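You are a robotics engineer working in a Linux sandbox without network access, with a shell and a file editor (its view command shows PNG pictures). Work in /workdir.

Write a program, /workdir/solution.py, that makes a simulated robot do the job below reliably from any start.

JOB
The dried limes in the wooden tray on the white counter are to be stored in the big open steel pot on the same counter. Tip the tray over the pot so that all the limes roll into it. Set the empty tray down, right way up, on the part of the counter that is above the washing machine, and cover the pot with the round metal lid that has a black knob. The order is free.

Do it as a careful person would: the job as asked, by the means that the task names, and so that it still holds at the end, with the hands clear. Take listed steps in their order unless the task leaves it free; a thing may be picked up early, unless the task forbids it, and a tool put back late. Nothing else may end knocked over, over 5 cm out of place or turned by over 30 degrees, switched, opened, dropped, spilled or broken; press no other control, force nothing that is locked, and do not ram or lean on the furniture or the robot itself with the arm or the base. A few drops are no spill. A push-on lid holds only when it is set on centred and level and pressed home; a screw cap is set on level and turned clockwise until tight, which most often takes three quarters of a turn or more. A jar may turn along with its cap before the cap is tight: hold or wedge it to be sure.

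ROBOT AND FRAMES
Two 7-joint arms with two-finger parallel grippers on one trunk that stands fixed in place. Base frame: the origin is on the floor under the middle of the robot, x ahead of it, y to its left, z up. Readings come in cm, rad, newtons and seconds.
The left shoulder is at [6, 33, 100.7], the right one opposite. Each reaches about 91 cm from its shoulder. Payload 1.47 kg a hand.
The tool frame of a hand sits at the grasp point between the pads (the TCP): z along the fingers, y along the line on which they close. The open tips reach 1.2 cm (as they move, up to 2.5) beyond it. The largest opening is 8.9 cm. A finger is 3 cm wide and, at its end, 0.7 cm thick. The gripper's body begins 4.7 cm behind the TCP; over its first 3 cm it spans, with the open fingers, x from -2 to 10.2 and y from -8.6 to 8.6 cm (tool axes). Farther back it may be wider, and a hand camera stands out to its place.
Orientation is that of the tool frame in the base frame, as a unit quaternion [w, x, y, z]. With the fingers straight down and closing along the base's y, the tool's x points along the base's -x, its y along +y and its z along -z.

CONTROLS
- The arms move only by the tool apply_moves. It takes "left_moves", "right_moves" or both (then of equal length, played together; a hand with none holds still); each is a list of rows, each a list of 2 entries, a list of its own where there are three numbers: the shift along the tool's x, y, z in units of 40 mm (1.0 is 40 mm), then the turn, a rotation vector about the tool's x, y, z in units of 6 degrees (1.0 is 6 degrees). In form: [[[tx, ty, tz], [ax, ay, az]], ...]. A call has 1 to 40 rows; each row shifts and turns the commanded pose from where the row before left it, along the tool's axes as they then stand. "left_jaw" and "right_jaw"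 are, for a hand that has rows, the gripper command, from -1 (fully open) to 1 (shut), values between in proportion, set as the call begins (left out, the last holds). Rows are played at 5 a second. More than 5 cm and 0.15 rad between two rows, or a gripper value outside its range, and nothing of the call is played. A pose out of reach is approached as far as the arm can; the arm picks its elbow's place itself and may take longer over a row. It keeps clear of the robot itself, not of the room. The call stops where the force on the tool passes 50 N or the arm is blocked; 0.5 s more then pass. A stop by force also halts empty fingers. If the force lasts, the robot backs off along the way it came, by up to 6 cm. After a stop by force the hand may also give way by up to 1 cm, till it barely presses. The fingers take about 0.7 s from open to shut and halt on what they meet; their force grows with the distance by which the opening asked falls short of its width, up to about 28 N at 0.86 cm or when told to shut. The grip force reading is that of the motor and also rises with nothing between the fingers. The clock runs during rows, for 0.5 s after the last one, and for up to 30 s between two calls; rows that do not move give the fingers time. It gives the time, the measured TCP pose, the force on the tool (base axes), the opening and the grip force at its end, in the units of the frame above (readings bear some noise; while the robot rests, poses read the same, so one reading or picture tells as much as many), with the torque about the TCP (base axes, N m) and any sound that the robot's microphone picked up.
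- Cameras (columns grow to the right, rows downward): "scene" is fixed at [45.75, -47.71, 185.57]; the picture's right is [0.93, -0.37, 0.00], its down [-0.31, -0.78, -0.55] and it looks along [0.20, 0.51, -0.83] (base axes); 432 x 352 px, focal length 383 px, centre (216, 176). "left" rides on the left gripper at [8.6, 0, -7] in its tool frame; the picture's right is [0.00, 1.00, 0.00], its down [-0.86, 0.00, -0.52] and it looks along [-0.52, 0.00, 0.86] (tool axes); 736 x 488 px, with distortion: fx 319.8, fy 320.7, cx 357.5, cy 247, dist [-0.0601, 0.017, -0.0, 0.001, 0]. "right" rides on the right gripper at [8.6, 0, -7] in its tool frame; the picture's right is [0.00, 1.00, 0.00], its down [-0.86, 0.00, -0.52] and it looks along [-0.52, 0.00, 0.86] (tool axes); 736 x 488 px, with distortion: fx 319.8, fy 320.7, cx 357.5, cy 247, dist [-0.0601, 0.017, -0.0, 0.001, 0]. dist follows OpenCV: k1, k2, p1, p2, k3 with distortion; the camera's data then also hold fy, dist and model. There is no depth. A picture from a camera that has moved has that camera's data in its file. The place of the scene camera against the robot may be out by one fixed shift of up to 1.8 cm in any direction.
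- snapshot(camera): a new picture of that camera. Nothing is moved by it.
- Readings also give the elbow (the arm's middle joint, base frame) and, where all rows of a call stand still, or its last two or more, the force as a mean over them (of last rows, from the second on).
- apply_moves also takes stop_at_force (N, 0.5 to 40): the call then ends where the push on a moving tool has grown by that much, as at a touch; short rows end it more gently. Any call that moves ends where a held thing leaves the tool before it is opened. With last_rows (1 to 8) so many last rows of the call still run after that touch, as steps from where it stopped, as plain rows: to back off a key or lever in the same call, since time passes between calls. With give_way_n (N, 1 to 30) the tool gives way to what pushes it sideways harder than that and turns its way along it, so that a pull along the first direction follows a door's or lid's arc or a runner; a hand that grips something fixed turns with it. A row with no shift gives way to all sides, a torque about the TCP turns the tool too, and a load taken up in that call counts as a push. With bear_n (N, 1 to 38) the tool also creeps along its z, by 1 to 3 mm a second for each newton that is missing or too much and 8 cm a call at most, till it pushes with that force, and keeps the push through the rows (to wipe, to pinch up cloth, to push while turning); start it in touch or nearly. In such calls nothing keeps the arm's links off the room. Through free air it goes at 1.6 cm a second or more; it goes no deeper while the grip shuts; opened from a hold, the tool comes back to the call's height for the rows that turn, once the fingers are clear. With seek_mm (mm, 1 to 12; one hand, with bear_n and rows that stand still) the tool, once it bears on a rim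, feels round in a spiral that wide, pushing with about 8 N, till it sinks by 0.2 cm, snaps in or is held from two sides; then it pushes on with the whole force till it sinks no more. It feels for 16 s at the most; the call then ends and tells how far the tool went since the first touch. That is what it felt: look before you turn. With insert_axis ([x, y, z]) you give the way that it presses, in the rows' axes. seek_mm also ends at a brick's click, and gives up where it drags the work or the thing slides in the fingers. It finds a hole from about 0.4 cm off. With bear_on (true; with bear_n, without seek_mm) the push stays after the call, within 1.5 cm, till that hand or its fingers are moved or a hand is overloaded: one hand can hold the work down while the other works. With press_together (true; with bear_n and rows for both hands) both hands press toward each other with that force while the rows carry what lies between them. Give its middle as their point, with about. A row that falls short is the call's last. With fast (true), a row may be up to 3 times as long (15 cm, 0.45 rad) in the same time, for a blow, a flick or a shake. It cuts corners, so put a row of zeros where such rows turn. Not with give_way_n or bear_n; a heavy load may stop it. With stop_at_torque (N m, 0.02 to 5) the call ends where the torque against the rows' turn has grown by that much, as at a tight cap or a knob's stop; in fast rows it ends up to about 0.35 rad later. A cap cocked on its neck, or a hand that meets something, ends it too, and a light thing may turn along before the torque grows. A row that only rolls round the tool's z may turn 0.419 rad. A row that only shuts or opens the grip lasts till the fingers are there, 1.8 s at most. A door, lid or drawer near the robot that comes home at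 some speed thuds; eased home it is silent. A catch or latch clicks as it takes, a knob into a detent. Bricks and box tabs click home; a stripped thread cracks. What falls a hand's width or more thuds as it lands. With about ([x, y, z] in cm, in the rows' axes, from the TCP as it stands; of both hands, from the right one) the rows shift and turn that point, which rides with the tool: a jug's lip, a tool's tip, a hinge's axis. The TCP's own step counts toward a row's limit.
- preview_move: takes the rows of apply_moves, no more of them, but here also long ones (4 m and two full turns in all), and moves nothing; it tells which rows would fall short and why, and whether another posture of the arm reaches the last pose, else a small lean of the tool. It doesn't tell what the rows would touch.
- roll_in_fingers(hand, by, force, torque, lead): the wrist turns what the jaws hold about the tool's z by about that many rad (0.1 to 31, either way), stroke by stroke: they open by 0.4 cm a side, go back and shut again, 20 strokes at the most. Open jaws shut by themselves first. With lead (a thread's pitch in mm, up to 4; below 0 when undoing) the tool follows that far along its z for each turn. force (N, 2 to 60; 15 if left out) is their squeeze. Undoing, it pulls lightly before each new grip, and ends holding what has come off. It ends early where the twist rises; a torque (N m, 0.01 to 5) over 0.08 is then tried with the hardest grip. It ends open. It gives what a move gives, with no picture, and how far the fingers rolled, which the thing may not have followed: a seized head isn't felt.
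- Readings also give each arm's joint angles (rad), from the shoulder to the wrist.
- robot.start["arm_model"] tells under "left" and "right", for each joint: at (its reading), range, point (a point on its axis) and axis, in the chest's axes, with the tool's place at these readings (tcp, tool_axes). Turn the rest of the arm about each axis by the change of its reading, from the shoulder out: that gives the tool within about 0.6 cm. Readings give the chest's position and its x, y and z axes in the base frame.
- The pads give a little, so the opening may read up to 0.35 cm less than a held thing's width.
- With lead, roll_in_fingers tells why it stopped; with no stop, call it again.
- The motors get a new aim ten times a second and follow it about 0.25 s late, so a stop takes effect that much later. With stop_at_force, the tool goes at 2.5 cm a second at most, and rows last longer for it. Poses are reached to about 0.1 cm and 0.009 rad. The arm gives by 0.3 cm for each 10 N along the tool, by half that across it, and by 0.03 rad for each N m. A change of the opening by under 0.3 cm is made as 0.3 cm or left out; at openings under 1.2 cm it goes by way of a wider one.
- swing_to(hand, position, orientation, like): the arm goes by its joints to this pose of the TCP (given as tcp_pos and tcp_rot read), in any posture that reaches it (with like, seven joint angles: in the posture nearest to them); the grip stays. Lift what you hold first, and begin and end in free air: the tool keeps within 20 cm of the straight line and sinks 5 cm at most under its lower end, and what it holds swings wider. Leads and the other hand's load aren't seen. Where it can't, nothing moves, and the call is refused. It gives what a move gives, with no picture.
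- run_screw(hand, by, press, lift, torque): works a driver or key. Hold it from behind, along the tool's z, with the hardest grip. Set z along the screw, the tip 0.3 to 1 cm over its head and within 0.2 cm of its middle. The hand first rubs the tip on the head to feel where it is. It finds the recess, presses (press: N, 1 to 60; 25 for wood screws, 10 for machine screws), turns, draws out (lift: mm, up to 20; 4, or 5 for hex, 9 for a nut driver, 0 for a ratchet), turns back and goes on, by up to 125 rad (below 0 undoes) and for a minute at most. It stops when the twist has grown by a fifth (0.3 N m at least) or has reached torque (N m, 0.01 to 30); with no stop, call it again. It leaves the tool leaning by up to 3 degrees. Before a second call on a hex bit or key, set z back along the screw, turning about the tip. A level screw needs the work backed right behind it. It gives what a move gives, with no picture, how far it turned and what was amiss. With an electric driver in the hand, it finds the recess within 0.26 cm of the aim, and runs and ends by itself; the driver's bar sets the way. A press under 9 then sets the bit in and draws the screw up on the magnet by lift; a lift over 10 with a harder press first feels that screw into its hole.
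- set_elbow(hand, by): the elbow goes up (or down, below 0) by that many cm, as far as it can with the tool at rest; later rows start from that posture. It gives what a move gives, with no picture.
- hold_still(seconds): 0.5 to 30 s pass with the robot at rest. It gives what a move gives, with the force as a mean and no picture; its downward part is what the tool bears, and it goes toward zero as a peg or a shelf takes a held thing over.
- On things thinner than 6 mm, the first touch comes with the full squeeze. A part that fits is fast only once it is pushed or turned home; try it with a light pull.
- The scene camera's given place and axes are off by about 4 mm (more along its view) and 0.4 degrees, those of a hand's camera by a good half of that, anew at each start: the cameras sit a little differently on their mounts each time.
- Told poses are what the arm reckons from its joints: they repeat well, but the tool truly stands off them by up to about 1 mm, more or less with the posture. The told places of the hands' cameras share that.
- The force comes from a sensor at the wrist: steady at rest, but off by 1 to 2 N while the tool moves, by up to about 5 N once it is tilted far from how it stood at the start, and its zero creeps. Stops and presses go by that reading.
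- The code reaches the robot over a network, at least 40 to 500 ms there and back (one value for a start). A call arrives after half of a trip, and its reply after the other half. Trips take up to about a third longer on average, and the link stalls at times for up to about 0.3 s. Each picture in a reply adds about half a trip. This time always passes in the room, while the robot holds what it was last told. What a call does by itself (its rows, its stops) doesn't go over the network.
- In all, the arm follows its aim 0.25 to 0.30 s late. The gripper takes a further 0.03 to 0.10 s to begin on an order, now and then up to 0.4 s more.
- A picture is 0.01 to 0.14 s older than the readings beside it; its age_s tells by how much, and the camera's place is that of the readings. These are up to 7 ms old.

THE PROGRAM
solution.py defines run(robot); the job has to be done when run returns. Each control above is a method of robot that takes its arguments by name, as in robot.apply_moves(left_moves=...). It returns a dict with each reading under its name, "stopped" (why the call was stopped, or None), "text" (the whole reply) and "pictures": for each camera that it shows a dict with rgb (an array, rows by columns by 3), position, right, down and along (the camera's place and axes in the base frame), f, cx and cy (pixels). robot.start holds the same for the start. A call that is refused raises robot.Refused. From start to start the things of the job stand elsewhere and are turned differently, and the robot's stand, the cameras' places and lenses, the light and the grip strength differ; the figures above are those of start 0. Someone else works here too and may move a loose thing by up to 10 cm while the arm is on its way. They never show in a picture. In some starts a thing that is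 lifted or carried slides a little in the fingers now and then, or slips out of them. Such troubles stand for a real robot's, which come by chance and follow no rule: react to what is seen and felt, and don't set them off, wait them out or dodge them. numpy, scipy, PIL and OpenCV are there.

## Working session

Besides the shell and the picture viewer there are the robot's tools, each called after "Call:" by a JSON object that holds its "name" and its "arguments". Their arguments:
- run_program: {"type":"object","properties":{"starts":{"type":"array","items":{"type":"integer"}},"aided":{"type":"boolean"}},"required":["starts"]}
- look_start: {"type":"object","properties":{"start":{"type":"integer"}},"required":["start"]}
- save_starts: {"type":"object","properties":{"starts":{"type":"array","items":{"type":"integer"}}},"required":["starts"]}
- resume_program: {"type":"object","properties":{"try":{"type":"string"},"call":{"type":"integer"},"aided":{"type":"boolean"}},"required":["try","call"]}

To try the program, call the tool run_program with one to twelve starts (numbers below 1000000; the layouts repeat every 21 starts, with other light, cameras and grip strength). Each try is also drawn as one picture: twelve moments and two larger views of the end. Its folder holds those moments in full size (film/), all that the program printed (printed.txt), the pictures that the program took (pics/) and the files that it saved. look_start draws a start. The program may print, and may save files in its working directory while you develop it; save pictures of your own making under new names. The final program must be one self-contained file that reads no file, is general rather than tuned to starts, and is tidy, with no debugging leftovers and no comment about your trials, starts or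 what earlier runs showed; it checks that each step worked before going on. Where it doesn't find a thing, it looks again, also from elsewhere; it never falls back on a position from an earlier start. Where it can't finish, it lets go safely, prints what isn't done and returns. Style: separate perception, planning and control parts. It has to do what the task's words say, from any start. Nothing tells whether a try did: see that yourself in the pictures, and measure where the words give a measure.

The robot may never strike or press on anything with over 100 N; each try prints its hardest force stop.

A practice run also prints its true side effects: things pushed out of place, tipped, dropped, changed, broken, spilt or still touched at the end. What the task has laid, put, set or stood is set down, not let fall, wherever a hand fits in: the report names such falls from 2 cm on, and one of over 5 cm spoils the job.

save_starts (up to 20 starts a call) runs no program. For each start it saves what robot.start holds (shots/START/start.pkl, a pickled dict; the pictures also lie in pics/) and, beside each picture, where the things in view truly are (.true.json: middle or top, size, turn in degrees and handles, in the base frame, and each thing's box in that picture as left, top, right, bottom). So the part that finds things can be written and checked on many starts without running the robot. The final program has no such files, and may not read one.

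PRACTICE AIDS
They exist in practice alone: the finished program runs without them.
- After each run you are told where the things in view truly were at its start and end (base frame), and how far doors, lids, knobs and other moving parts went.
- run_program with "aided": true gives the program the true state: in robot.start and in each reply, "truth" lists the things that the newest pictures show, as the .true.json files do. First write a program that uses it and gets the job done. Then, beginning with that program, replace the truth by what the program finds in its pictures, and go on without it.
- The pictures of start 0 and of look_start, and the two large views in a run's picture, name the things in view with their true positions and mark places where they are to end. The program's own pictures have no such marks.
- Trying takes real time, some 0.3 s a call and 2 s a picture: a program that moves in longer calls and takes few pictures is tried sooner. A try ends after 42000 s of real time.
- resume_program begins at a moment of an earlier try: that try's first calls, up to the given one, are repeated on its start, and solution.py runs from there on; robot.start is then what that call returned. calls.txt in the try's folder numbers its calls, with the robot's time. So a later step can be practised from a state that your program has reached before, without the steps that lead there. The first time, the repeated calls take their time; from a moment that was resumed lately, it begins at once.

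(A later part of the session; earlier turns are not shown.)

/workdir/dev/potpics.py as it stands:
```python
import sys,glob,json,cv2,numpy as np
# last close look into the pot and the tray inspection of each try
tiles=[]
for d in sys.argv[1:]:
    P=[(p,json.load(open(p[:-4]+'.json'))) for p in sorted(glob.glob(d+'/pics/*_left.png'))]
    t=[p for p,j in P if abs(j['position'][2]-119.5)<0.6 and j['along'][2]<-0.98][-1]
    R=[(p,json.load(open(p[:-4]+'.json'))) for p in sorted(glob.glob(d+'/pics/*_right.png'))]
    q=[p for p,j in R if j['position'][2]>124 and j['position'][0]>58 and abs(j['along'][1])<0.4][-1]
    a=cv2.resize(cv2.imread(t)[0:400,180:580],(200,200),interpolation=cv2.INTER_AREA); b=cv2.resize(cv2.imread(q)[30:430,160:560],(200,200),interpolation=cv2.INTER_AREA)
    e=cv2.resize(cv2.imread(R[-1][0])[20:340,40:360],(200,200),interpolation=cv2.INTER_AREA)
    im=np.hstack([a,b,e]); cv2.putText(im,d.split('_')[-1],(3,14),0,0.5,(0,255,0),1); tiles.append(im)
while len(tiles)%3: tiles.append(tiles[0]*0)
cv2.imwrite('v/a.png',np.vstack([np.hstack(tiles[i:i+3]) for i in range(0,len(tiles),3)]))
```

```bash
cd /workdir && python3 dev/potpics.py runs/056_* && cat runs/056_start96/calls.txt | cut -c1-130 | sed -n '8,16p;60,72p'; cat runs/056_start98/calls.txt | cut -c1-130 | sed -n '22,36p'
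```

```text
8 18.8 s apply_moves
9 21.8 s apply_moves
10 24.0 s apply_moves
11 25.7 s apply_moves
12 27.4 s apply_moves
13 29.2 s apply_moves
14 32.0 s apply_moves
15 35.5 s apply_moves
16 35.8 s snapshot
60 135.4 s apply_moves
61 135.6 s snapshot
62 136.0 s snapshot
63 139.1 s apply_moves
64 139.3 s snapshot
65 142.4 s apply_moves
66 144.3 s swing_to
67 144.6 s snapshot
68 146.2 s apply_moves
69 148.4 s apply_moves
70 150.5 s apply_moves
71 152.1 s apply_moves
72 155.3 s apply_moves
22 67.4 s snapshot
23 69.0 s apply_moves
24 71.9 s apply_moves
25 74.4 s apply_moves
26 76.1 s apply_moves
27 77.7 s apply_moves
28 79.7 s apply_moves
29 84.0 s apply_moves
30 84.4 s snapshot
31 85.6 s apply_moves
32 87.9 s apply_moves
33 91.5 s apply_moves
34 91.9 s snapshot
35 92.5 s snapshot
36 95.6 s apply_moves
```

View /workdir/v/a.png

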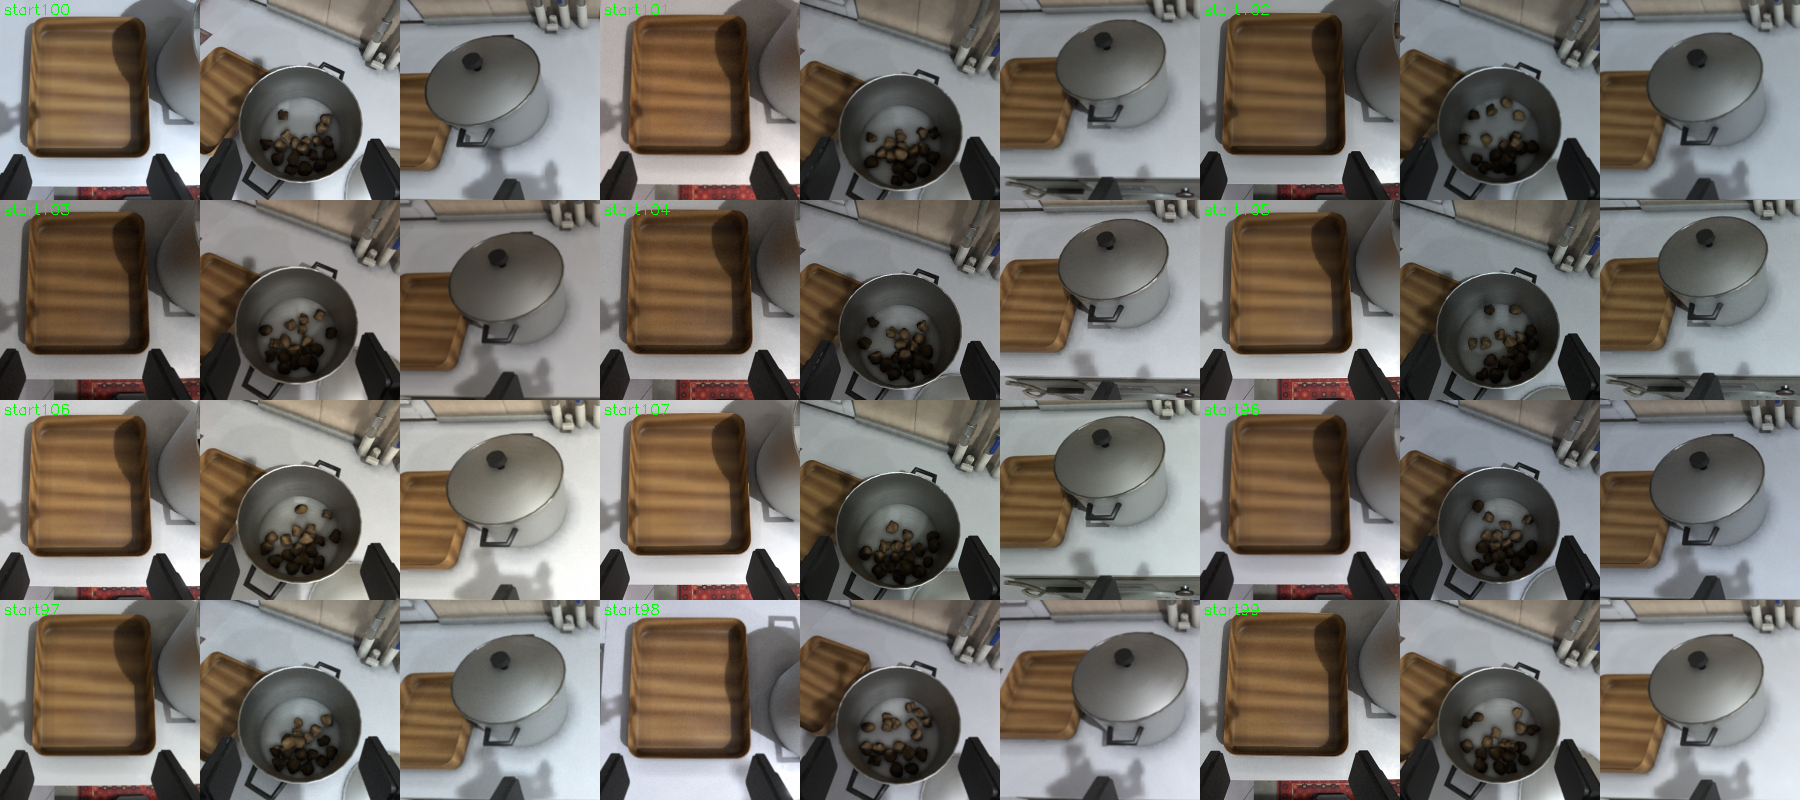

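View /workdir/runs/056_start98/film.png

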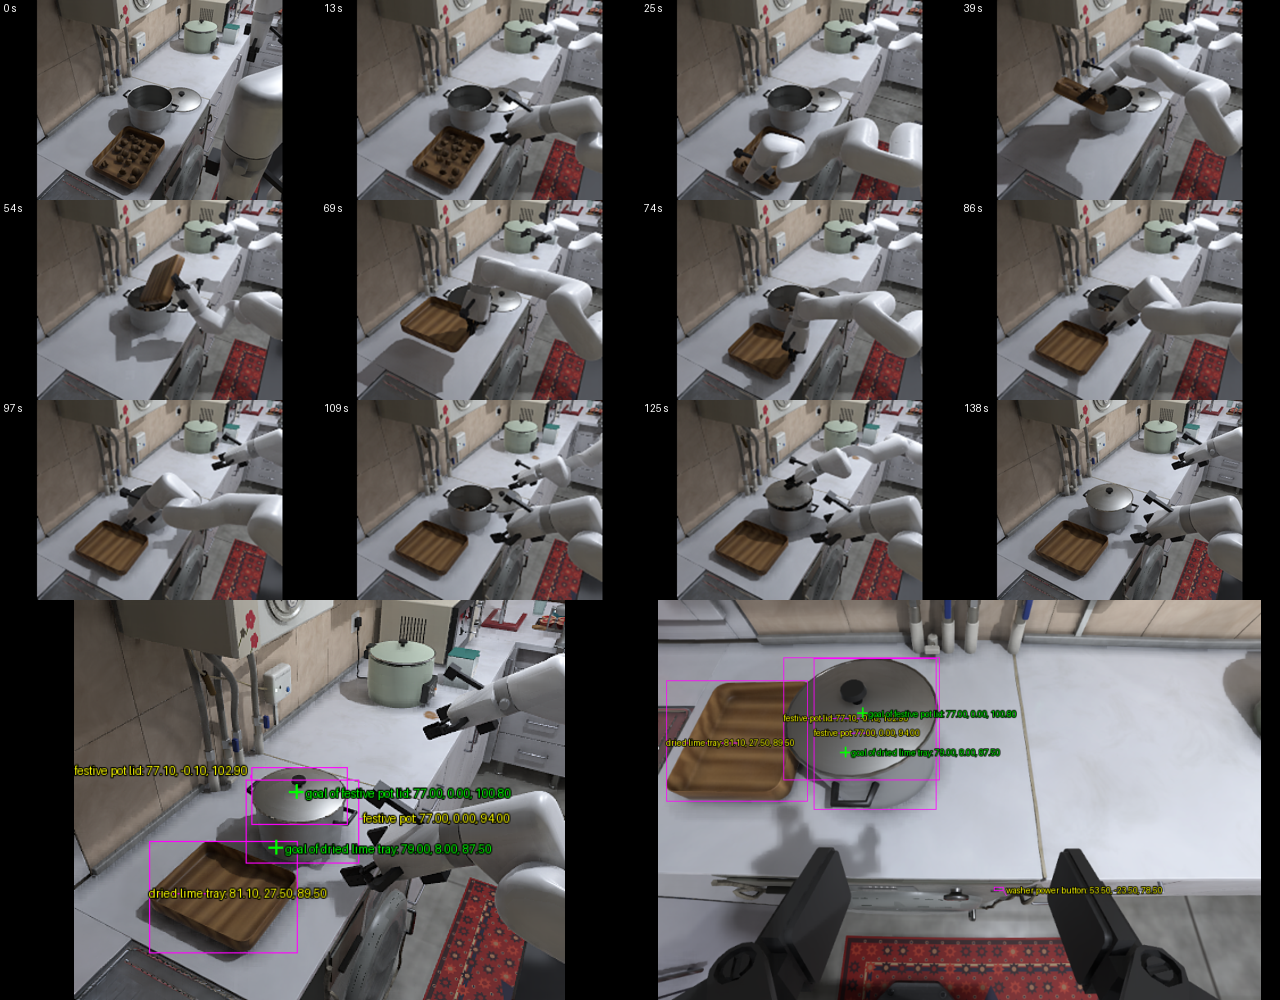

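```bash
cd /workdir && md5sum solution.py dev/sol_055.py && tail -8 solution.py
```

```text
43c01ce83e74cae9df815b59d7bcd5e1  solution.py
43c01ce83e74cae9df815b59d7bcd5e1  dev/sol_055.py


def run(robot):
    job = Job(robot)
    job.work()
    job.let_go()
    missing = job.not_done()
    print("Not done: " + "; ".join(missing) if missing else "Done.")
```

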